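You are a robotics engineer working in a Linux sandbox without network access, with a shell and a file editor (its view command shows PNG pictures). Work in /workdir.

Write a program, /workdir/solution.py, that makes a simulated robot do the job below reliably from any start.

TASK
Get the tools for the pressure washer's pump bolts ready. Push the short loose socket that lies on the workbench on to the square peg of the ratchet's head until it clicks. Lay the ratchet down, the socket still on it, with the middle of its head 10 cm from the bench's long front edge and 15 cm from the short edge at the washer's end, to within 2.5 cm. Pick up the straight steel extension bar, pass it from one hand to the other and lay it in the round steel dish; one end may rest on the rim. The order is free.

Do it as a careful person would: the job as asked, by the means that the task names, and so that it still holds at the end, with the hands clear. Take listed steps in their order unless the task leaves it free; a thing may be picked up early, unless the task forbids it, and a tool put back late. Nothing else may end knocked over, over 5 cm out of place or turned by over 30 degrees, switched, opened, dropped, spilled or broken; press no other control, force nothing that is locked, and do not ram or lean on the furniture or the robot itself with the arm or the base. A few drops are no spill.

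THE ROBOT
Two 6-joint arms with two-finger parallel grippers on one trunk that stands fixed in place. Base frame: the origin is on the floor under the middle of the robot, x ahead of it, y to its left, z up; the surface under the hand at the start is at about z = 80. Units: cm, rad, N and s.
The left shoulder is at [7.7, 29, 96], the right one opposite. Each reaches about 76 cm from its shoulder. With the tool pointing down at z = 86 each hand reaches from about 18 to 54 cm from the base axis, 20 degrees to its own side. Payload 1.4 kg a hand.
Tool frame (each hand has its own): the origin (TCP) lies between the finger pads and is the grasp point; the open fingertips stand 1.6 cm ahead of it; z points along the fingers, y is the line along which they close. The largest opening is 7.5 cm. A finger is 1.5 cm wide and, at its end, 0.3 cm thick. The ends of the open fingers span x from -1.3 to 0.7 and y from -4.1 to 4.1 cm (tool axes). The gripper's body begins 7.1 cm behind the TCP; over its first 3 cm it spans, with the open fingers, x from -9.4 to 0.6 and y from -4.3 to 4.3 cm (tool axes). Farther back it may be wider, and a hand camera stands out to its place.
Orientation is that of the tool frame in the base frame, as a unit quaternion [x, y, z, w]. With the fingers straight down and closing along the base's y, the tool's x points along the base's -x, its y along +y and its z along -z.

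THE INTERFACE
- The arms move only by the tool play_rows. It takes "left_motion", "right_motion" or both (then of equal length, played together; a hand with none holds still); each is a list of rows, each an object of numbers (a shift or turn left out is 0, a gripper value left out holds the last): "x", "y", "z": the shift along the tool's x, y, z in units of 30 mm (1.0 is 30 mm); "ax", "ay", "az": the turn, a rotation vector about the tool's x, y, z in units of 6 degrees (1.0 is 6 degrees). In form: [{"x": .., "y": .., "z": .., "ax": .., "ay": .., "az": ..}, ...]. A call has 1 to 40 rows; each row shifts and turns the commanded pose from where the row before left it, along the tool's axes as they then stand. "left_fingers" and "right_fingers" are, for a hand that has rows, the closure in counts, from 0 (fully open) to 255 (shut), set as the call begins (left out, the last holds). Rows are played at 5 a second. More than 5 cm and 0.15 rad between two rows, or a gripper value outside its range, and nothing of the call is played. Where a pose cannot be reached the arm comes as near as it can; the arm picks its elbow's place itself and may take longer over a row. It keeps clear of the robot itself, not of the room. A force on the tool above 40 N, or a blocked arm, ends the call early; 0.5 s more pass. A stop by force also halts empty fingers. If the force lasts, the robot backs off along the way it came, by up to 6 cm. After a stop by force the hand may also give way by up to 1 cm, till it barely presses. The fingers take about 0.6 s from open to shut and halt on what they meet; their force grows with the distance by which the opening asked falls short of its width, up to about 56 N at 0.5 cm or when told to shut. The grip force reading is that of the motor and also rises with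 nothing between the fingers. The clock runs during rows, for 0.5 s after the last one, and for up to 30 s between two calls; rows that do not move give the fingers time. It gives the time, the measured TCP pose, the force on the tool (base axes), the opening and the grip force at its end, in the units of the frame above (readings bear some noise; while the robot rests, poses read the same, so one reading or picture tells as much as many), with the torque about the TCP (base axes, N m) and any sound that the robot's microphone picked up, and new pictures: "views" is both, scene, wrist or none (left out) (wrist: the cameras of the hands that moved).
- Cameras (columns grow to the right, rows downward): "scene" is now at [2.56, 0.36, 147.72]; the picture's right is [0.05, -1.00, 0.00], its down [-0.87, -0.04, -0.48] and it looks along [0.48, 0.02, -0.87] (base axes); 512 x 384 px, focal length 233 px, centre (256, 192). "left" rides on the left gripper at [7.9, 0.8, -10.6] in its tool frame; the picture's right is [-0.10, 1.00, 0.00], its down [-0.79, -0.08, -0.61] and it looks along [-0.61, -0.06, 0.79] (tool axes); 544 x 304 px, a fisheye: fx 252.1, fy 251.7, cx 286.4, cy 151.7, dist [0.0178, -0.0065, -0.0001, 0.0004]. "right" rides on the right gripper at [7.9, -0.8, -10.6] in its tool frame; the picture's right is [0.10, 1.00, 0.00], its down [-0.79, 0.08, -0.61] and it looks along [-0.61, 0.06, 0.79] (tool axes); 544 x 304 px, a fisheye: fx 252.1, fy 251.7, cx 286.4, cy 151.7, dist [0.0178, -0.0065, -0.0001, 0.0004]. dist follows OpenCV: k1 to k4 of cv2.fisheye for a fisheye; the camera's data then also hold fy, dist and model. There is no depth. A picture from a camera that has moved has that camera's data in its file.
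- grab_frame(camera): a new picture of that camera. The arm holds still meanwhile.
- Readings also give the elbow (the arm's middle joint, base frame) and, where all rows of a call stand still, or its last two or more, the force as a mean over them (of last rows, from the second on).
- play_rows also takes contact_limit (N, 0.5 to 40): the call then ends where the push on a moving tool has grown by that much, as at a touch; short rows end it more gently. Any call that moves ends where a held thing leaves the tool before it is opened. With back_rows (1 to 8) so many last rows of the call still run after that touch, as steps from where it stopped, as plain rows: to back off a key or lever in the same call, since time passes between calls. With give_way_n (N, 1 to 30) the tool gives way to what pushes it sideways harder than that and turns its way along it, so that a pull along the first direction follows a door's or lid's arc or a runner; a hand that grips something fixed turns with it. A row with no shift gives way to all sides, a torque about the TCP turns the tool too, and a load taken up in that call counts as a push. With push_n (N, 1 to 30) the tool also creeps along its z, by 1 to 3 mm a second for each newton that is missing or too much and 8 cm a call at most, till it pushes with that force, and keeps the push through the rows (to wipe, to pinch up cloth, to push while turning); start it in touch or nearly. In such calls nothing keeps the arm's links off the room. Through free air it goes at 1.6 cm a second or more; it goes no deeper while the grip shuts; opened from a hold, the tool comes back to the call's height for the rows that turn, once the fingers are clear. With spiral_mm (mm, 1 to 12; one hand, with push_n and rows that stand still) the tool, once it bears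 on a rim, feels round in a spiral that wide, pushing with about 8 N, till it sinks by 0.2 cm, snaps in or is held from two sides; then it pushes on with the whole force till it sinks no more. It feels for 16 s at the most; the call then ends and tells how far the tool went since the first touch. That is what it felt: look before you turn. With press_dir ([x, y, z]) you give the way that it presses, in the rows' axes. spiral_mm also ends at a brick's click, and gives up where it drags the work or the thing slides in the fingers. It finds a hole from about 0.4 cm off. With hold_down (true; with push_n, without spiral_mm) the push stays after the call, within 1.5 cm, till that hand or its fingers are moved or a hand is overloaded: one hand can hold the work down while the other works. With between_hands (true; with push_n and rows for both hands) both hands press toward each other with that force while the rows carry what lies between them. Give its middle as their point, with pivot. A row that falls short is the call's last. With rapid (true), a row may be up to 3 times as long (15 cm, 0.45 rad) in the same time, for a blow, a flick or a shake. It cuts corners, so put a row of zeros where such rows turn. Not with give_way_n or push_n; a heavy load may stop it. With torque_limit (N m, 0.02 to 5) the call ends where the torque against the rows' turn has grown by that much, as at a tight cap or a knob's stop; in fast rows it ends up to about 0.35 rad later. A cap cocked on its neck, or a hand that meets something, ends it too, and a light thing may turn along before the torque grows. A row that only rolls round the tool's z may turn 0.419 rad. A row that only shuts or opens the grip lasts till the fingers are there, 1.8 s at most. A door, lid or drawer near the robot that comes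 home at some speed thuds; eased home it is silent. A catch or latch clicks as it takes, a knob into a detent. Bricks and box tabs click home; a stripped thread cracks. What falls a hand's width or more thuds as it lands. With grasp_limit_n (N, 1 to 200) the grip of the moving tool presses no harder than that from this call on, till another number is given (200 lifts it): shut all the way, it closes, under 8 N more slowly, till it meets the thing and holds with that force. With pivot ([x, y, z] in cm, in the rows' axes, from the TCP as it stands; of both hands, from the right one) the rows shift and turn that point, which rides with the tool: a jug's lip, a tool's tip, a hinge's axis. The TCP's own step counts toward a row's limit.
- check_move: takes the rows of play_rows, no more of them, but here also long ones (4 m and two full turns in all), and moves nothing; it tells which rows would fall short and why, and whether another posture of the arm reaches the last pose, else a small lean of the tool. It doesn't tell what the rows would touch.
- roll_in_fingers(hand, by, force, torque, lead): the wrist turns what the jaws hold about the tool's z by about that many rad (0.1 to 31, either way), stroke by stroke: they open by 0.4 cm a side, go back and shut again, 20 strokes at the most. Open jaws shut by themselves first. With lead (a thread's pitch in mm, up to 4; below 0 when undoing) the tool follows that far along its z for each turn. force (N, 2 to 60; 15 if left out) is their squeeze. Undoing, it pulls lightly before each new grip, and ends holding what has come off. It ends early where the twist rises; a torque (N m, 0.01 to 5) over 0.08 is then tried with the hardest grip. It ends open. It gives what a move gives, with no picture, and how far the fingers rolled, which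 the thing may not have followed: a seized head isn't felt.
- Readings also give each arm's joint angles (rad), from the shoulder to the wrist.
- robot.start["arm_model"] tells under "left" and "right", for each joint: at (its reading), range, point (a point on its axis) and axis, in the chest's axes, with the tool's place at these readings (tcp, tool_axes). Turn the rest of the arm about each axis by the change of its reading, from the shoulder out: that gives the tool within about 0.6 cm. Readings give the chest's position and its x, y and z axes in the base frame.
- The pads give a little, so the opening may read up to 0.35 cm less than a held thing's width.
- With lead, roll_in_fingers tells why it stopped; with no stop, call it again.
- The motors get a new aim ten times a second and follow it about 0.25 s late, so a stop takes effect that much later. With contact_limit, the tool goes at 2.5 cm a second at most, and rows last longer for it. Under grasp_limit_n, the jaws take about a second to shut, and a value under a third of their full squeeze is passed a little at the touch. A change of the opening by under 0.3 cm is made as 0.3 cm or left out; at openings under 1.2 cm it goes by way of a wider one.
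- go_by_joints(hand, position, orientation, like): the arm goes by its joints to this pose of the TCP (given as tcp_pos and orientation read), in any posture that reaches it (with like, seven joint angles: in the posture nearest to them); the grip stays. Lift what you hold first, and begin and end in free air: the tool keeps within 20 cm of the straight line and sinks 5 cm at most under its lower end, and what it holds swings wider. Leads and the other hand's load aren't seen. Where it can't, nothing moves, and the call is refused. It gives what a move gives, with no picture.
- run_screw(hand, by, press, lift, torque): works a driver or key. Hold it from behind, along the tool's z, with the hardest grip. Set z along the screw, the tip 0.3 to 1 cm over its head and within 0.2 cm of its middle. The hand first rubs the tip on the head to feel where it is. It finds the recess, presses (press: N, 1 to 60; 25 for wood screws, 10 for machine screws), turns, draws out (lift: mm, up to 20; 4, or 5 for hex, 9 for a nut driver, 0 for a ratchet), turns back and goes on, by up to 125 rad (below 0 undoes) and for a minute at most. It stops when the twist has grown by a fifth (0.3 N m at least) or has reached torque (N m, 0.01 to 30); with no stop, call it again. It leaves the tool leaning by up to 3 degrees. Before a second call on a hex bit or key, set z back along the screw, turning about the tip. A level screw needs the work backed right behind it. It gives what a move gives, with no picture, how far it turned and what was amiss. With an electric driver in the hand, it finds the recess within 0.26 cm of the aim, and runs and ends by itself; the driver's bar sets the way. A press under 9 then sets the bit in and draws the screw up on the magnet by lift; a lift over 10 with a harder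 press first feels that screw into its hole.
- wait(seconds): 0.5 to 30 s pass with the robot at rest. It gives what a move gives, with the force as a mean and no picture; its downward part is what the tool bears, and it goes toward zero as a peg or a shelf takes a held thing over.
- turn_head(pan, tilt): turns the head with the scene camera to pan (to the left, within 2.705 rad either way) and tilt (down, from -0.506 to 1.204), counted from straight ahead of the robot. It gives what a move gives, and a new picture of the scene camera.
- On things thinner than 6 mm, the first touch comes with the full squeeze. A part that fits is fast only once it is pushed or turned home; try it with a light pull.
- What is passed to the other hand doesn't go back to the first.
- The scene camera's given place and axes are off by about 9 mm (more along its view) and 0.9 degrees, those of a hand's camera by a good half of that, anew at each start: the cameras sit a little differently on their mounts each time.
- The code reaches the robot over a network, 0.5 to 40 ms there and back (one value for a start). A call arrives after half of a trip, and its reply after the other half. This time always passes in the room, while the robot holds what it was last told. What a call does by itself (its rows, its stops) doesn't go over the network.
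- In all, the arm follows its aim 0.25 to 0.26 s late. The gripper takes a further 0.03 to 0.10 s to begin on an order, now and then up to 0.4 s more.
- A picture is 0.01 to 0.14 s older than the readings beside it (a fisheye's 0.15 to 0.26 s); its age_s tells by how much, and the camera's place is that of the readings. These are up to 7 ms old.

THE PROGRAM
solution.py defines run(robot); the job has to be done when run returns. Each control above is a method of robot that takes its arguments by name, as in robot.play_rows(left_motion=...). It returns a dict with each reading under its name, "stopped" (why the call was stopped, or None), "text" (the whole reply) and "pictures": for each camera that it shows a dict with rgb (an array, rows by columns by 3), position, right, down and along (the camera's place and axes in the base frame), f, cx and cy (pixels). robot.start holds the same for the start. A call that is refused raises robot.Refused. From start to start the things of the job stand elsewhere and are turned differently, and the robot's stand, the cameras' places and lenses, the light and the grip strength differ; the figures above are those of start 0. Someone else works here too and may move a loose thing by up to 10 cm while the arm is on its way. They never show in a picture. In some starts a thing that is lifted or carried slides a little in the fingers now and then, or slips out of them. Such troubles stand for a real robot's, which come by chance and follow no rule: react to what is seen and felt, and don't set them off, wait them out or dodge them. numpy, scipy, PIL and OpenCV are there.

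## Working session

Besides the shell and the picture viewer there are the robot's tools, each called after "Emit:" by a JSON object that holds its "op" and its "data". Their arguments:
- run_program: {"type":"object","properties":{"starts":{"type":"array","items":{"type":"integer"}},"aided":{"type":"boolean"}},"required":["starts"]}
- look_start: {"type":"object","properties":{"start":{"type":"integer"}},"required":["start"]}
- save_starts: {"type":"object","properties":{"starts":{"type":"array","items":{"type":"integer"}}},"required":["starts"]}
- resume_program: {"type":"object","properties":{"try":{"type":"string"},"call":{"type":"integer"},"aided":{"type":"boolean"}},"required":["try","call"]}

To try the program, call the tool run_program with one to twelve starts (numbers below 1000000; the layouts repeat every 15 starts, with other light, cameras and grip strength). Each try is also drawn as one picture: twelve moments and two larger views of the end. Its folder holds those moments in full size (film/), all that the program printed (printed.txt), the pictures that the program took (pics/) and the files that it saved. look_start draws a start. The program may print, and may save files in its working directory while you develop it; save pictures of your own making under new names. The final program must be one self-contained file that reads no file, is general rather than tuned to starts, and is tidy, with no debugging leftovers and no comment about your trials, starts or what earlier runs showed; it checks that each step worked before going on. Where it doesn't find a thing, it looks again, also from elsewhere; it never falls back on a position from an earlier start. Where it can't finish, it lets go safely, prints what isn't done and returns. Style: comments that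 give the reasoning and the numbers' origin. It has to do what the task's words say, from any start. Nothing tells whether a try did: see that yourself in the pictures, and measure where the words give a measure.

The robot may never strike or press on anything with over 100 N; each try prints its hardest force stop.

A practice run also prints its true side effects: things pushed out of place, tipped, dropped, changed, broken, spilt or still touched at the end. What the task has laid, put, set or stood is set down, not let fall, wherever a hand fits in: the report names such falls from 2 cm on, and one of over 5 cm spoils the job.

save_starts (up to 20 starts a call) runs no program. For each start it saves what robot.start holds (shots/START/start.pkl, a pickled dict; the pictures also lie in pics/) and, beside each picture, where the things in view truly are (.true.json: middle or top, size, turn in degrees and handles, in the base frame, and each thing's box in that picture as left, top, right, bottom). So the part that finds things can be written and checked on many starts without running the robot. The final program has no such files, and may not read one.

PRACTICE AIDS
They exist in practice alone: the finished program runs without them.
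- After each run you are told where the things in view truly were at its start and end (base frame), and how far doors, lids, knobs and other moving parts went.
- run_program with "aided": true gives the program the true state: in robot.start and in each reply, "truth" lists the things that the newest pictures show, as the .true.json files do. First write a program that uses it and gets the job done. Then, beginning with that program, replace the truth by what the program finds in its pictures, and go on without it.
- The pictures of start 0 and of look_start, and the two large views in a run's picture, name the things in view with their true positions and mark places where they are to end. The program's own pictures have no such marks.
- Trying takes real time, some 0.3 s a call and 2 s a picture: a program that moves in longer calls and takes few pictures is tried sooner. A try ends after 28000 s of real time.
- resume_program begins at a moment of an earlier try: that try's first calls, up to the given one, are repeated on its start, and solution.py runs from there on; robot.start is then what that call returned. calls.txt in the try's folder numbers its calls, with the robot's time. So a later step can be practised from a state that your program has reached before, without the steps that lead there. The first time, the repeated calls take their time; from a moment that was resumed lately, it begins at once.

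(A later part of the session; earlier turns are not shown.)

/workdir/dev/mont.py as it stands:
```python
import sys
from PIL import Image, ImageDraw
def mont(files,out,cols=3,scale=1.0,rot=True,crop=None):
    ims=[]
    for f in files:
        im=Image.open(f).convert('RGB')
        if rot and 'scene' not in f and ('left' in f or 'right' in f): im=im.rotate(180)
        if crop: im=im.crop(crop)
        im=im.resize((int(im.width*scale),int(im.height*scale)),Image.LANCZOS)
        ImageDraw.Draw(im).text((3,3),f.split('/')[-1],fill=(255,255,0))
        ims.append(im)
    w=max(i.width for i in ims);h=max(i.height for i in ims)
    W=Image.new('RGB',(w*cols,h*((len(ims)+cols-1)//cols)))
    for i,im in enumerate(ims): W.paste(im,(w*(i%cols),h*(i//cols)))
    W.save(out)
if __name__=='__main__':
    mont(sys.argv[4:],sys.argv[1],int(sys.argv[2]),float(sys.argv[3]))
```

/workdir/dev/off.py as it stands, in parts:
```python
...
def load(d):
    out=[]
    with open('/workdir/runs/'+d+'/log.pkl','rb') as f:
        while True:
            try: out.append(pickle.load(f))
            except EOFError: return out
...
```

Emit:
{"op": "run_program", "data": {"starts": [100,101,102,103,104,105,106,107,108,109,110,111], "aided": true}}

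```text
start 100: the program ran to its end; ended at 273 s after 109 calls; force stops 0; side effects: none; picture: runs/029_start100/film.png
truly, at the start (base frame, cm): ratchet middle [45.2, 14.8, 81.6], turned -90.0 degrees; workbench top [73.2, -42.3, 80.0], turned -90.0 degrees; extension bar middle [36.9, -13.8, 80.7], turned -91.0 degrees; steel parts dish middle [54.0, -12.0, 82.1], turned -90.0 degrees; socket middle [40.0, 5.0, 81.3], turned -90.0 degrees
truly, at the end (base frame, cm): ratchet middle [38.4, 23.3, 81.6], turned -61.0 degrees; workbench top [73.2, -42.3, 80.0], turned -90.0 degrees; extension bar middle [52.9, -12.5, 83.7], turned 117.0 degrees; steel parts dish middle [54.0, -12.1, 82.1], turned -92.0 degrees; socket middle [41.8, 15.9, 83.3], turned -60.0 degrees
truly, parts that move: right washer wheel turns from 0 (shut) to 360 (open) degrees: 0 at the start, 0 to 0 on the way, 0 at the end; old pump inlet nut turns from 0 (shut) to 360 (open) degrees: -0 at the start, -0 to -0 on the way, -0 at the end; oil filler neck slides from 0 (shut) to 0 (open) mm: -0 at the start, -0 to -0 on the way, -0 at the end

start 101: the program ran to its end; ended at 275 s after 110 calls; force stops 0; side effects: none; picture: runs/029_start101/film.png
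truly, at the start (base frame, cm): ratchet middle [43.5, 3.9, 81.6], turned -90.0 degrees; workbench top [73.2, -47.4, 80.0], turned -90.0 degrees; extension bar middle [36.8, -18.8, 80.7], turned -91.0 degrees; steel parts dish middle [54.0, -17.0, 82.1], turned -90.0 degrees; socket middle [40.0, 0.0, 81.3], turned -90.0 degrees; right washer wheel middle [73.5, -16.4, 95.3], turned to 0.0 degrees (shut 0.0, open 360.0); pump bolt middle [69.5, 13.8, 80.6], turned -138.0 degrees
truly, at the end (base frame, cm): ratchet middle [38.3, 18.4, 81.6], turned -61.0 degrees; workbench top [73.2, -47.4, 80.0], turned -90.0 degrees; extension bar middle [52.7, -17.2, 83.7], turned 118.0 degrees; steel parts dish middle [53.7, -17.1, 82.1], turned -90.0 degrees; socket middle [41.6, 11.0, 83.3], turned -62.0 degrees; spanner middle [62.5, -47.0, 80.4], turned -86.0 degrees
truly, parts that move: right washer wheel turns from 0 (shut) to 360 (open) degrees: 0 at the start, 0 to 0 on the way, 0 at the end; old pump inlet nut turns from 0 (shut) to 360 (open) degrees: -0 at the start, -0 to -0 on the way, -0 at the end; oil filler neck slides from 0 (shut) to 0 (open) mm: -0 at the start, -0 to -0 on the way, -0 at the end

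start 102: the program ran to its end; ended at 273 s after 107 calls; force stops 0; side effects: none; picture: runs/029_start102/film.png
truly, at the start (base frame, cm): ratchet middle [47.6, 10.6, 81.6], turned -90.0 degrees; workbench top [68.3, -42.3, 80.0], turned -90.0 degrees; extension bar middle [31.9, -13.8, 80.7], turned -91.0 degrees; steel parts dish middle [49.0, -12.0, 82.1], turned -90.0 degrees; socket middle [35.0, 5.0, 81.3], turned -90.0 degrees; pump bolt middle [64.5, 18.8, 80.6], turned -138.0 degrees; right washer wheel middle [68.5, -11.3, 95.3], turned to 0.0 degrees (shut 0.0, open 360.0)
truly, at the end (base frame, cm): ratchet middle [34.3, 23.5, 81.6], turned -61.0 degrees; workbench top [68.3, -42.3, 80.0], turned -90.0 degrees; extension bar middle [47.8, -12.2, 83.6], turned 119.0 degrees; steel parts dish middle [48.9, -12.1, 82.1], turned -90.0 degrees; socket middle [38.1, 16.4, 83.5], turned -61.0 degrees; spanner middle [57.5, -42.0, 80.4], turned -86.0 degrees
truly, parts that move: right washer wheel turns from 0 (shut) to 360 (open) degrees: 0 at the start, 0 to 0 on the way, 0 at the end; old pump inlet nut turns from 0 (shut) to 360 (open) degrees: -0 at the start, -0 to -0 on the way, -0 at the end; right engine lug slides from 0 (shut) to 0 (open) mm: 0 at the start, 0 to 0 on the way, 0 at the end

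start 103: the program ran to its end; ended at 225 s after 89 calls; force stops 0; side effects: extension bar was dragged, not carried; picture: runs/029_start103/film.png
truly, at the start (base frame, cm): ratchet middle [51.5, 0.2, 81.6], turned -90.0 degrees; workbench top [78.2, -52.4, 80.0], turned -90.0 degrees; extension bar middle [41.8, -23.8, 80.7], turned -91.0 degrees; steel parts dish middle [59.0, -22.0, 82.1], turned -90.0 degrees; socket middle [45.0, -5.0, 81.3], turned -90.0 degrees
truly, at the end (base frame, cm): ratchet middle [42.9, 13.4, 81.6], turned -61.0 degrees; workbench top [78.2, -52.4, 80.0], turned -90.0 degrees; extension bar middle [39.4, -29.8, 80.7], turned -121.0 degrees; steel parts dish middle [59.0, -22.0, 82.1], turned -90.0 degrees; right washer wheel middle [78.5, -21.4, 95.3], turned to 0.0 degrees (shut 0.0, open 360.0); spanner middle [67.5, -52.0, 80.4], turned -86.0 degrees
truly, parts that move: right washer wheel turns from 0 (shut) to 360 (open) degrees: 0 at the start, 0 to 0 on the way, 0 at the end; old pump inlet nut turns from 0 (shut) to 360 (open) degrees: -0 at the start, -0 to -0 on the way, -0 at the end; right engine lug slides from 0 (shut) to 0 (open) mm: 0 at the start, 0 to 0 on the way, 0 at the end
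r/dev/wrap.py", line 97, in w
    return _f(self,*a,**k)
  File "/workdir/dev/sol.py", line 1310, in take_bar
    self.grasp("left", BAR, grip, gap, BAR_WIDTH, bearing=0.6)
    ~~~~~~~~~~^^^^^^^^^^^^^^^^^^^^^^^^^^^^^^^^^^^^^^^^^^^^^^^^
  File "/workdir/dev/sol.py", line 1089, in grasp
    raise Setback(f"the {hand} hand missed the {shape.name}")
sol.Setback: the left hand missed the extension bar

start 104: the program ran to its end; ended at 275 s after 109 calls; force stops 0; side effects: none; picture: runs/029_start104/film.png
truly, at the start (base frame, cm): ratchet middle [51.2, 8.6, 81.6], turned -90.0 degrees; workbench top [73.2, -47.4, 80.0], turned -90.0 degrees; extension bar middle [36.8, -18.8, 80.7], turned -91.0 degrees; steel parts dish middle [54.0, -17.0, 82.1], turned -90.0 degrees; socket middle [40.0, 0.0, 81.3], turned -90.0 degrees; pump bolt middle [69.5, 13.8, 80.6], turned -138.0 degrees; right washer wheel middle [73.5, -16.4, 95.3], turned to 0.0 degrees (shut 0.0, open 360.0)
truly, at the end (base frame, cm): ratchet middle [38.6, 18.6, 81.6], turned -61.0 degrees; workbench top [73.2, -47.4, 80.0], turned -90.0 degrees; extension bar middle [52.6, -17.2, 83.7], turned -172.0 degrees; steel parts dish middle [53.8, -17.0, 82.1], turned -89.0 degrees; socket middle [42.0, 11.2, 83.3], turned -60.0 degrees; spanner middle [62.5, -47.0, 80.4], turned -86.0 degrees
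truly, parts that move: right washer wheel turns from 0 (shut) to 360 (open) degrees: 0 at the start, 0 to 0 on the way, 0 at the end; old pump inlet nut turns from 0 (shut) to 360 (open) degrees: -0 at the start, -0 to -0 on the way, -0 at the end; right engine lug slides from 0 (shut) to 0 (open) mm: 0 at the start, 0 to 0 on the way, 0 at the end; oil filler neck slides from 0 (shut) to 0 (open) mm: -0 at the start, -0 to -0 on the way, -0 at the end

start 105: the program ran to its end; ended at 280 s after 116 calls; force stops 0; side effects: none; picture: runs/029_start105/film.png
truly, at the start (base frame, cm): ratchet middle [46.1, 7.4, 81.6], turned -90.0 degrees; workbench top [68.3, -47.3, 80.0], turned -90.0 degrees; extension bar middle [31.9, -18.8, 80.7], turned -91.0 degrees; steel parts dish middle [49.0, -17.0, 82.1], turned -90.0 degrees; socket middle [35.0, 0.0, 81.3], turned -90.0 degrees; right washer wheel middle [68.5, -16.3, 95.3], turned to 0.0 degrees (shut 0.0, open 360.0)
truly, at the end (base frame, cm): ratchet middle [34.4, 18.8, 81.6], turned -61.0 degrees; workbench top [68.3, -47.3, 80.0], turned -90.0 degrees; extension bar middle [48.0, -17.2, 83.6], turned 117.0 degrees; steel parts dish middle [49.0, -17.1, 82.1], turned -92.0 degrees; socket middle [38.2, 11.6, 83.5], turned -61.0 degrees; spanner middle [57.5, -47.0, 80.4], turned -86.0 degrees
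truly, parts that move: right washer wheel turns from 0 (shut) to 360 (open) degrees: 0 at the start, 0 to 0 on the way, 0 at the end; old pump inlet nut turns from 0 (shut) to 360 (open) degrees: -0 at the start, -0 to -0 on the way, -0 at the end; right engine lug slides from 0 (shut) to 0 (open) mm: 0 at the start, 0 to 0 on the way, 0 at the end; oil filler neck slides from 0 (shut) to 0 (open) mm: -0 at the start, -0 to -0 on the way, -0 at the end

start 106: the program ran to its end; ended at 271 s after 109 calls; force stops 0; side effects: none; picture: runs/029_start106/film.png
truly, at the start (base frame, cm): ratchet middle [47.8, 12.6, 81.6], turned -90.0 degrees; workbench top [73.2, -42.4, 80.0], turned -90.0 degrees; extension bar middle [36.8, -13.8, 80.7], turned -91.0 degrees; steel parts dish middle [54.0, -12.0, 82.1], turned -90.0 degrees; socket middle [40.0, 5.0, 81.3], turned -90.0 degrees; pump bolt middle [69.5, 18.8, 80.6], turned -138.0 degrees
truly, at the end (base frame, cm): ratchet middle [38.4, 23.7, 81.6], turned -61.0 degrees; workbench top [73.2, -42.4, 80.0], turned -90.0 degrees; extension bar middle [53.0, -12.1, 83.6], turned 121.0 degrees; steel parts dish middle [54.1, -12.0, 82.1], turned -90.0 degrees; socket middle [41.7, 16.3, 83.3], turned -62.0 degrees; spanner middle [62.5, -42.0, 80.4], turned -86.0 degrees
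truly, parts that move: right washer wheel turns from 0 (shut) to 360 (open) degrees: 0 at the start, 0 to 0 on the way, 0 at the end; old pump inlet nut turns from 0 (shut) to 360 (open) degrees: -0 at the start, -0 to -0 on the way, -0 at the end; right engine lug slides from 0 (shut) to 0 (open) mm: 0 at the start, 0 to 0 on the way, 0 at the end

start 107: the program ran to its end; ended at 275 s after 113 calls; force stops 0; side effects: none; picture: runs/029_start107/film.png
truly, at the start (base frame, cm): ratchet middle [48.3, 4.9, 81.6], turned -90.0 degrees; workbench top [73.2, -47.4, 80.0], turned -90.0 degrees; extension bar middle [36.8, -18.8, 80.7], turned -91.0 degrees; steel parts dish middle [54.0, -17.0, 82.1], turned -90.0 degrees; socket middle [40.0, 0.0, 81.3], turned -90.0 degrees; pump bolt middle [69.5, 13.8, 80.6], turned -138.0 degrees
truly, at the end (base frame, cm): ratchet middle [38.4, 18.5, 81.6], turned -62.0 degrees; workbench top [73.2, -47.4, 80.0], turned -90.0 degrees; extension bar middle [52.7, -17.1, 83.7], turned 119.0 degrees; steel parts dish middle [53.8, -17.0, 82.1], turned -89.0 degrees; socket middle [41.7, 11.0, 83.3], turned -61.0 degrees; spanner middle [62.5, -47.0, 80.4], turned -86.0 degrees
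truly, parts that move: right washer wheel turns from 0 (shut) to 360 (open) degrees: 0 at the start, 0 to 0 on the way, 0 at the end; old pump inlet nut turns from 0 (shut) to 360 (open) degrees: -0 at the start, -0 to -0 on the way, -0 at the end; right engine lug slides from 0 (shut) to 0 (open) mm: 0 at the start, 0 to 0 on the way, 0 at the end; oil filler neck slides from 0 (shut) to 0 (open) mm: -0 at the start, -0 to -0 on the way, -0 at the end

start 108: the program ran to its end; ended at 289 s after 114 calls; force stops 0; side effects: none; picture: runs/029_start108/film.png
truly, at the start (base frame, cm): ratchet middle [52.5, -0.6, 81.6], turned -90.0 degrees; workbench top [78.2, -52.4, 80.0], turned -90.0 degrees; extension bar middle [41.8, -23.8, 80.7], turned -91.0 degrees; steel parts dish middle [59.0, -22.0, 82.1], turned -90.0 degrees; socket middle [45.0, -5.0, 81.3], turned -90.0 degrees
truly, at the end (base frame, cm): ratchet middle [43.6, 14.0, 81.6], turned -62.0 degrees; workbench top [78.2, -52.4, 80.0], turned -90.0 degrees; extension bar middle [56.6, -22.1, 83.7], turned 102.0 degrees; steel parts dish middle [58.6, -22.1, 82.1], turned -90.0 degrees; socket middle [47.4, 6.9, 83.5], turned -61.0 degrees
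truly, parts that move: right washer wheel turns from 0 (shut) to 360 (open) degrees: 0 at the start, 0 to 0 on the way, 0 at the end; old pump inlet nut turns from 0 (shut) to 360 (open) degrees: -0 at the start, -0 to -0 on the way, -0 at the end; right engine lug slides from 0 (shut) to 0 (open) mm: 0 at the start, 0 to 0 on the way, 0 at the end

start 109: the program ran to its end; ended at 272 s after 109 calls; force stops 0; side effects: none; picture: runs/029_start109/film.png
truly, at the start (base frame, cm): ratchet middle [52.2, 7.4, 81.6], turned -90.0 degrees; workbench top [73.2, -47.4, 80.0], turned -90.0 degrees; extension bar middle [36.8, -18.8, 80.7], turned -91.0 degrees; steel parts dish middle [54.0, -17.0, 82.1], turned -90.0 degrees; socket middle [40.0, 0.0, 81.3], turned -90.0 degrees
truly, at the end (base frame, cm): ratchet middle [38.5, 18.7, 81.6], turned -62.0 degrees; workbench top [73.2, -47.4, 80.0], turned -90.0 degrees; extension bar middle [52.4, -17.3, 83.6], turned -172.0 degrees; steel parts dish middle [53.5, -17.1, 82.1], turned -89.0 degrees; socket middle [41.7, 11.2, 83.3], turned -62.0 degrees; spanner middle [62.5, -47.0, 80.4], turned -86.0 degrees
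truly, parts that move: right washer wheel turns from 0 (shut) to 360 (open) degrees: 0 at the start, 0 to 0 on the way, 0 at the end; old pump inlet nut turns from 0 (shut) to 360 (open) degrees: -0 at the start, -0 to -0 on the way, -0 at the end; right engine lug slides from 0 (shut) to 0 (open) mm: 0 at the start, 0 to 0 on the way, 0 at the end; oil filler neck slides from 0 (shut) to 0 (open) mm: -0 at the start, -0 to -0 on the way, -0 at the end

start 110: the program ran to its end; ended at 322 s after 137 calls; force stops 0; side effects: none; picture: runs/029_start110/film.png
truly, at the start (base frame, cm): ratchet middle [46.3, 4.4, 81.6], turned -90.0 degrees; workbench top [73.2, -52.4, 80.0], turned -90.0 degrees; extension bar middle [36.8, -23.8, 80.7], turned -91.0 degrees; steel parts dish middle [54.0, -22.0, 82.1], turned -90.0 degrees; socket middle [40.0, -5.0, 81.3], turned -90.0 degrees; right washer wheel middle [73.5, -21.4, 95.3], turned to 0.0 degrees (shut 0.0, open 360.0)
truly, at the end (base frame, cm): ratchet middle [38.3, 13.1, 81.6], turned -62.0 degrees; workbench top [73.2, -52.4, 80.0], turned -90.0 degrees; extension bar middle [51.5, -22.1, 83.6], turned -173.0 degrees; steel parts dish middle [53.7, -21.9, 82.1], turned -87.0 degrees; socket middle [41.5, 5.7, 83.3], turned -61.0 degrees
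truly, parts that move: right washer wheel turns from 0 (shut) to 360 (open) degrees: 0 at the start, 0 to 0 on the way, 0 at the end; old pump inlet nut turns from 0 (shut) to 360 (open) degrees: -0 at the start, -0 to -0 on the way, -0 at the end; right engine lug slides from 0 (shut) to 0 (open) mm: 0 at the start, 0 to 0 on the way, 0 at the end

start 111: the program ran to its end; ended at 305 s after 126 calls; force stops 0; side effects: none; picture: runs/029_start111/film.png
truly, at the start (base frame, cm): ratchet middle [44.9, 9.5, 81.6], turned -90.0 degrees; workbench top [68.3, -42.3, 80.0], turned -90.0 degrees; extension bar middle [31.9, -13.8, 80.7], turned -91.0 degrees; steel parts dish middle [49.0, -12.0, 82.1], turned -90.0 degrees; socket middle [35.0, 5.0, 81.3], turned -90.0 degrees; pump bolt middle [64.5, 18.8, 80.6], turned -138.0 degrees; right washer wheel middle [68.5, -11.3, 95.3], turned to 0.0 degrees (shut 0.0, open 360.0)
truly, at the end (base frame, cm): ratchet middle [33.8, 23.5, 81.6], turned -60.0 degrees; workbench top [68.3, -42.3, 80.0], turned -90.0 degrees; extension bar middle [47.9, -12.2, 83.6], turned 119.0 degrees; steel parts dish middle [48.9, -12.0, 82.1], turned -90.0 degrees; socket middle [37.3, 16.2, 83.3], turned -59.0 degrees; spanner middle [57.5, -42.0, 80.4], turned -86.0 degrees
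truly, parts that move: right washer wheel turns from 0 (shut) to 360 (open) degrees: 0 at the start, 0 to 0 on the way, 0 at the end; old pump inlet nut turns from 0 (shut) to 360 (open) degrees: -0 at the start, -0 to -0 on the way, -0 at the end; right engine lug slides from 0 (shut) to 0 (open) mm: 0 at the start, 0 to 0 on the way, 0 at the end
```

```bash
cd /workdir; for s in 100 101 102 103 104 105 106 107 108 109 110 111; do echo == $s; grep -E "push|heard|laid|bar grip|grasped|both|landed|stopped|reach" runs/029_start$s/dev.txt | cut -c1-200 | sed "s/('//g; s/'//g" | grep -v "grasped.*\(sock\|ratc\)"; echo slides $(grep -c slide runs/029_start$s/dev.txt); done
```

```text
== 100
#49 landed -0.02 [40.85  2.65 82.14]
#52 push 10 0.59 [-5.9 -1.8 10.1] [ratc, [39.0, 9.1, 81.6], -78.0, 14), sock, [40.1, 1.1, 83.9], -77.0, 16)]
   [#53 play_rows] heard: snap
#53 push 20 1.32 [-8.9 -5.  18.9] [ratc, [39.0, 9.2, 81.6], -77.0, 14), sock, [40.4, 1.2, 83.4], -76.0, 15)]
#72 laid [ 10.78 -15.26   1.51] [ratc, [38.4, 23.3, 81.6], -61.0, 23), sock, [41.8, 15.9, 83.3], -60.0, 23)]
#73 bar grip 30 0 0 0.39
#82 grasped 0.22 1.1 [ 0.13 -0.19  0.25] [exte, [36.9, -14.0, 80.7], -92.0, 91)]
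#92 both 1.71 1.1 [-0.4 -5.2  4.3] [ 1.3  2.3 -3.5] [exte, [38.8, 3.8, 85.7], 172.0, 86)]
slides 2
== 101
#50 landed -0.07 [40.3  -3.56 82.1 ]
#55 push 10 0.75 [-7.3 -4.9 10.7] [ratc, [38.7, 4.2, 81.6], -78.0, 14), sock, [39.9, -3.8, 83.9], -78.0, 15)]
   [#56 play_rows] heard: snap
#56 push 20 1.34 [-7.3 -4.3 20.6] [ratc, [38.7, 4.2, 81.6], -78.0, 14), sock, [40.0, -3.8, 83.4], -77.0, 14)]
#74 laid [ 10.61 -15.22   1.51] [ratc, [38.3, 18.4, 81.6], -61.0, 23), sock, [41.6, 11.0, 83.3], -62.0, 23)]
#75 bar grip 35 20 0 0.36
#84 grasped 0.25 1.11 [ 0.11 -0.2   0.15] [exte, [36.8, -20.0, 80.7], -113.0, 91)]
#94 both 1.59 1.08 [3.  1.2 0. ] [ 1.9 -1.4 -2.1] [exte, [38.5, -2.7, 86.1], 177.0, 88)]
slides 4
== 102
#46 landed -0.01 [35.81  2.07 82.12]
#50 push 10 0.75 [-5.7 -4.4 11. ] [ratc, [34.3, 9.1, 81.6], -79.0, 15), sock, [35.3, 1.0, 83.9], -78.0, 18)]
   [#51 play_rows] heard: snap
#51 push 20 1.33 [-8.7 -7.7 20.6] [ratc, [34.3, 9.1, 81.6], -78.0, 15), sock, [35.5, 1.1, 83.4], -77.0, 17)]
#70 laid [ 11.28 -15.24   1.51] [ratc, [34.3, 23.5, 81.6], -61.0, 3), sock, [38.1, 16.4, 83.5], -61.0, 4)]
#71 bar grip 30 0 0 0.45
   [#79 play_rows] left hand out of reach, approached as far as the arm can: row 1 (row 1: the arm would meet the robots body; short by 0.3 cm and 0.0 rad)
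#80 grasped 0.18 1.1 [ 0.05 -0.05  0.17] [exte, [31.9, -14.0, 80.7], -92.0, 91)]
#90 both 1.67 1.1 [-2.9 -4.5  3.2] [ 2.6  2.9 -2.4] [exte, [34.0, 3.7, 85.3], 173.0, 86)]
slides 3
== 103
#51 landed -0.04 [45.64 -9.09 82.11]
#57 push 10 0.64 [-7.6 -3.4 10.7] [ratc, [43.7, -0.7, 81.6], -78.0, 12), sock, [44.8, -8.7, 83.9], -78.0, 16)]
   [#58 play_rows] heard: snap
#58 push 20 1.37 [-10.1  -4.7  20. ] [ratc, [43.7, -0.7, 81.6], -78.0, 12), sock, [45.0, -8.6, 83.4], -78.0, 15)]
#76 laid [  9.97 -15.15   1.51] [ratc, [42.9, 13.4, 81.6], -61.0, 23), sock, [46.2, 6.0, 83.3], -61.0, 24)]
#77 bar grip 45 35 15 0.35
#86 grasped 0.29 0.0 [ 0.29 -0.25 -0.26] [exte, [39.4, -29.8, 80.7], -121.0, 92)]
slides 5
== 104
#50 landed -0.1 [40.19 -3.53 82.08]
#54 push 10 0.69 [-6.  -3.9 10.1] [ratc, [38.7, 3.9, 81.6], -78.0, 15), sock, [39.8, -4.1, 83.9], -78.0, 16)]
   [#55 play_rows] heard: snap
#55 push 20 1.3 [-9.9 -5.5 20.2] [ratc, [38.8, 4.0, 81.6], -78.0, 15), sock, [40.0, -4.1, 83.4], -77.0, 16)]
#73 laid [ 10.7  -14.9    1.51] [ratc, [38.6, 18.6, 81.6], -61.0, 23), sock, [42.0, 11.2, 83.3], -60.0, 23)]
#74 bar grip 35 20 0 0.37
#83 grasped 0.38 1.12 [ 0.21 -0.72  0.39] [exte, [36.8, -20.7, 80.7], -113.0, 91)]
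#93 both 1.58 1.12 [ 0.3 -0.4  0.3] [ 2.3 -0.9 -1.5] [exte, [38.8, -2.9, 86.3], 173.0, 89)]
slides 3
== 105
#54 landed -0.06 [35.46 -3.82 82.1 ]
#60 push 10 0.68 [-5.2 -4.9 11.3] [ratc, [34.2, 3.9, 81.6], -79.0, 12), sock, [35.3, -4.2, 83.9], -78.0, 13)]
   [#61 play_rows] heard: snap
#61 push 20 1.32 [-7.3 -5.9 20.8] [ratc, [34.2, 3.9, 81.6], -79.0, 12), sock, [35.5, -4.1, 83.4], -77.0, 13)]
#79 laid [ 11.33 -15.01   1.51] [ratc, [34.4, 18.8, 81.6], -61.0, 3), sock, [38.2, 11.6, 83.5], -61.0, 3)]
#80 bar grip 30 12 0 0.33
   [#87 play_rows] left hand out of reach, approached as far as the arm can: row 1 (row 1: the arm would meet the robots body; short by 0.3 cm and 0.0 rad)
#89 grasped 0.37 1.09 [ 0.11 -0.26  0.43] [exte, [31.8, -19.7, 80.8], -105.0, 92)]
#99 both 1.72 1.09 [ 2.  -2.5  3.8] [ 2.5  0.1 -3.7] [exte, [33.8, -1.1, 85.8], 172.0, 85)]
slides 5
== 106
#49 landed -0.08 [40.58  0.84 82.11]
#52 push 10 0.79 [-7.6 -4.8 12. ] [ratc, [39.2, 9.4, 81.6], -78.0, 14), sock, [40.3, 1.3, 83.9], -77.0, 17)]
   [#53 play_rows] heard: snap
#53 push 20 1.57 [-10.9  -6.6  19.1] [ratc, [39.4, 9.5, 81.6], -77.0, 14), sock, [40.7, 1.5, 83.4], -77.0, 16)]
#72 laid [ 10.32 -14.9    1.51] [ratc, [38.4, 23.7, 81.6], -61.0, 23), sock, [41.7, 16.3, 83.3], -62.0, 24)]
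#73 bar grip 30 0 0 0.37
#82 grasped 0.19 1.1 [ 0.16 -0.26  0.16] [exte, [36.9, -14.1, 80.7], -93.0, 91)]
#92 both 1.71 1.1 [-2.1 -4.2  5.5] [ 0.9  3.7 -2.8] [exte, [39.0, 4.7, 85.7], 171.0, 85)]
slides 2
== 107
   [#46 play_rows] right hand out of reach, approached as far as the arm can: row 10 (row 10: the arm would meet the other arm; short by 0.5 cm and 0.035 rad)
#53 landed -0.03 [39.55 -4.76 82.12]
#58 push 10 0.82 [-7.1 -4.6 11. ] [ratc, [38.8, 4.2, 81.6], -78.0, 14), sock, [40.0, -3.8, 83.9], -78.0, 14)]
   [#59 play_rows] heard: snap
#59 push 20 1.52 [-8.1 -5.1 21. ] [ratc, [38.9, 4.2, 81.6], -78.0, 14), sock, [40.1, -3.7, 83.4], -78.0, 13)]
#77 laid [ 10.4  -15.15   1.51] [ratc, [38.4, 18.5, 81.6], -62.0, 23), sock, [41.7, 11.0, 83.3], -61.0, 23)]
#78 bar grip 35 20 0 0.34
#87 grasped 0.33 1.1 [ 0.23 -0.54  0.39] [exte, [36.7, -20.2, 80.7], -113.0, 91)]
#97 both 1.6 1.1 [-0.1  0.1  0.7] [ 3.  -2.3 -2.5] [exte, [39.0, -2.5, 86.4], 177.0, 88)]
slides 4
== 108
#48 landed -0.01 [46.27 -8.17 82.16]
#60 push 10 0.77 [-6.9 -3.7 10.7] [ratc, [43.9, -0.6, 81.6], -78.0, 14), sock, [45.0, -8.6, 83.9], -78.0, 15)]
   [#61 play_rows] heard: snap
#61 push 20 1.41 [-10.6  -4.7  19.9] [ratc, [44.0, -0.5, 81.6], -78.0, 14), sock, [45.3, -8.5, 83.4], -77.0, 15)]
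#79 laid [ 10.65 -14.95   1.51] [ratc, [43.6, 14.0, 81.6], -62.0, 3), sock, [47.4, 6.9, 83.5], -61.0, 3)]
#80 bar grip 42 32 8 0.27
#89 grasped 0.35 1.08 [ 0.2  -0.55  0.45] [exte, [41.7, -25.7, 80.8], -124.0, 91)]
#97 both 1.44 1.08 [-0.7 -0.5  1.5] [ 0.  -0.2 -2. ] [exte, [43.9, -7.9, 85.9], 178.0, 88)]
slides 11
== 109
#50 landed -0.06 [40.65 -3.49 82.12]
#53 push 10 0.7 [-6.1 -3.  10.5] [ratc, [39.1, 4.2, 81.6], -78.0, 14), sock, [40.2, -3.8, 83.9], -78.0, 15)]
   [#54 play_rows] heard: snap
#54 push 20 1.36 [-9.7 -5.5 18.9] [ratc, [39.1, 4.2, 81.6], -78.0, 14), sock, [40.4, -3.8, 83.4], -78.0, 15)]
#72 laid [ 10.14 -15.01   1.51] [ratc, [38.5, 18.7, 81.6], -62.0, 23), sock, [41.7, 11.2, 83.3], -62.0, 23)]
#73 bar grip 35 20 0 0.35
#82 grasped 0.24 1.13 [ 0.27 -0.52  0.29] [exte, [36.8, -20.4, 80.7], -111.0, 91)]
#92 both 1.59 1.13 [2.7 0.1 0.1] [ 1.5 -0.2 -2.6] [exte, [38.8, -2.6, 86.1], 172.0, 88)]
slides 2
== 110
#53 landed -0.13 [40.37 -7.46 82.03]
#61 landed 0.02 [40.43 -7.51 82.07]
#69 landed -0.02 [40.42 -7.57 82.04]
#82 landed 0.03 [40.54 -7.73 82.09]
#86 push 10 0.69 [-7.6 -3.2 11.8] [ratc, [38.7, -0.8, 81.6], -78.0, 15), sock, [39.9, -8.8, 83.9], -77.0, 17)]
   [#87 play_rows] heard: snap
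#87 push 20 1.3 [-8.9 -4.8 19.2] [ratc, [38.7, -0.8, 81.6], -78.0, 15), sock, [40.0, -8.8, 83.4], -77.0, 16)]
#105 laid [ 10.29 -15.51   1.51] [ratc, [38.3, 13.1, 81.6], -62.0, 23), sock, [41.5, 5.7, 83.3], -61.0, 23)]
#106 bar grip 40 30 0 0.31
#114 grasped 0.14 1.13 [ 0.12 -0.21  0.23] [exte, [36.7, -25.7, 80.8], -120.0, 91)]
#121 both 1.16 1.12 [-1.5 -0.3  1.1] [ 2.7 -1.7 -1.8] [exte, [39.1, -8.7, 86.1], 173.0, 90)]
slides 20
== 111
#50 landed 0.05 [35.51  2.07 82.21]
#63 landed -0.09 [35.58  2.19 82.15]
#70 push 10 0.65 [-4.3 -5.5 10.6] [ratc, [34.4, 8.8, 81.6], -78.0, 14), sock, [35.4, 0.7, 84.0], -77.0, 17)]
   [#71 play_rows] heard: snap
#71 push 20 1.29 [-6.3 -5.5 18.1] [ratc, [34.4, 8.8, 81.6], -78.0, 14), sock, [35.6, 0.8, 83.4], -77.0, 16)]
#90 laid [ 10.92 -14.72   1.51] [ratc, [33.8, 23.5, 81.6], -60.0, 23), sock, [37.3, 16.2, 83.3], -59.0, 24)]
#91 bar grip 30 0 0 0.46
#99 grasped 0.14 1.1 [ 0.07 -0.17  0.07] [exte, [31.9, -14.2, 80.7], -93.0, 91)]
#109 both 1.7 1.1 [-2.4 -4.   3.9] [ 2.2  1.8 -2.3] [exte, [33.9, 3.3, 85.9], 172.0, 86)]
slides 15
```

```bash
cd /workdir && sed -n '/take_bar t/,$p' runs/029_start103/dev.txt | grep -v "^  " | cut -c1-220; cat > /tmp/a.py <<'E'
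import sys; sys.path.insert(0,'/workdir/dev')
from off import *
L=load(sys.argv[1])
for i in range(int(sys.argv[2]),min(int(sys.argv[3]),len(L))):
    n,k,r=L[i]; h=sys.argv[4]
    print(i,r['clock'],r[h+'_tcp_pos'],r[h+'_finger_gap'],r[h+'_contact_force'],[(t['centre'],t['yaw'],t['tilt']) for t in r.get('truth',[]) if t['name'].startswith(sys.argv[5])],{a:(len(b) if isinstance(b,list) else b) for a,b in k.items()})
E
python3 /tmp/a.py 029_start103 76 90 left ext; python3 dev/mont.py /tmp/m0.png 2 1.3 $(ls runs/029_start103/pics/*.png | tail -2) $(ls runs/029_start103/film/* | tail -2)
```

```text
#76 >>> take_bar t 192.5
#77 locate extension bar [ 43.78 -25.14  80.  ] -6.12 0.64 [('exte', [41.8, -23.8, 80.7], -91.0, 91)]
#77 bar grip 45 35 15 0.35
#78 grasp extension bar shift [0.01 0.13 0.  ] 0.54 [('exte', [41.8, -23.8, 80.7], -91.0, 91)]
#86 grasped 0.29 0.0 [ 0.29 -0.25 -0.26] [('exte', [39.4, -29.8, 80.7], -121.0, 92)]
Traceback (most recent call last):
sol.Setback: the left hand missed the extension bar
calls 89 real time 575 cpu 46
76 192.5 [38.4, 14.37, 96.28] 7.5 [-4.8, 1.4, -0.6] [([41.8, -23.8, 80.7], -91.0, 91)] {'left_motion': 14, 'views': 'wrist'}
77 202.0 [35.56, -17.09, 89.31] 7.5 [-2.8, 3.5, 0.5] [([41.8, -23.8, 80.7], -91.0, 91)] {'left_motion': 18, 'views': 'wrist'}
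78 209.3 [39.76, -22.54, 86.05] 7.5 [-0.6, -0.3, 0.9] [([41.8, -23.8, 80.7], -91.0, 91)] {'left_motion': 9, 'views': 'wrist'}
79 211.3 [39.74, -22.55, 85.77] 4.2 [-0.8, -1.1, 0.6] [([41.8, -23.8, 80.7], -91.0, 91)] {'left_motion': 2, 'left_fingers': 112}
80 212.9 [39.58, -22.5, 83.32] 4.2 [-0.4, 0.2, 1.3] [([41.8, -23.8, 80.7], -91.0, 91)] {'left_motion': 5}
81 214.0 [39.51, -22.37, 82.07] 4.2 [-7.7, 9.6, 2.1] [([41.8, -23.8, 80.7], -91.0, 91)] {'left_motion': 3}
82 214.8 [39.51, -22.37, 82.07] 4.2 [-4.1, 5.2, 2.4] [([41.8, -23.8, 80.7], -91.0, 91)] {'left_motion': 1}
83 215.5 [39.52, -22.36, 82.07] 4.2 [-4.8, 5.5, 3.4] [([41.8, -23.8, 80.7], -91.0, 91)] {'left_motion': 1}
84 216.2 [39.53, -22.35, 82.08] 4.2 [-1.2, -0.2, 4.8] [([41.8, -23.8, 80.7], -91.0, 91)] {'left_motion': 1}
85 217.6 [39.56, -22.38, 82.05] 4.2 [-2.0, 2.5, 5.4] [([41.8, -23.8, 80.7], -91.0, 91)] {'left_motion': 4}
86 219.5 [39.81, -22.5, 81.5] 0.0 [-2.3, 1.6, 3.3] [([39.4, -29.8, 80.7], -121.0, 92)] {'left_motion': 6, 'left_fingers': 255}
87 221.4 [38.76, -23.8, 82.11] 4.2 [-3.9, 1.0, 4.0] [([39.4, -29.8, 80.7], -121.0, 92)] {'left_motion': 5, 'left_fingers': 112}
88 223.8 [38.24, -21.05, 84.51] 4.22 [1.9, -4.2, -0.7] [([39.4, -29.8, 80.7], -121.0, 92)] {'left_motion': 9}
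89 225.3 [38.18, -21.08, 84.5] 7.5 [0.1, -1.0, -0.3] [([39.4, -29.8, 80.7], -121.0, 92)] {'left_motion': 2, 'left_fingers': 0}
```

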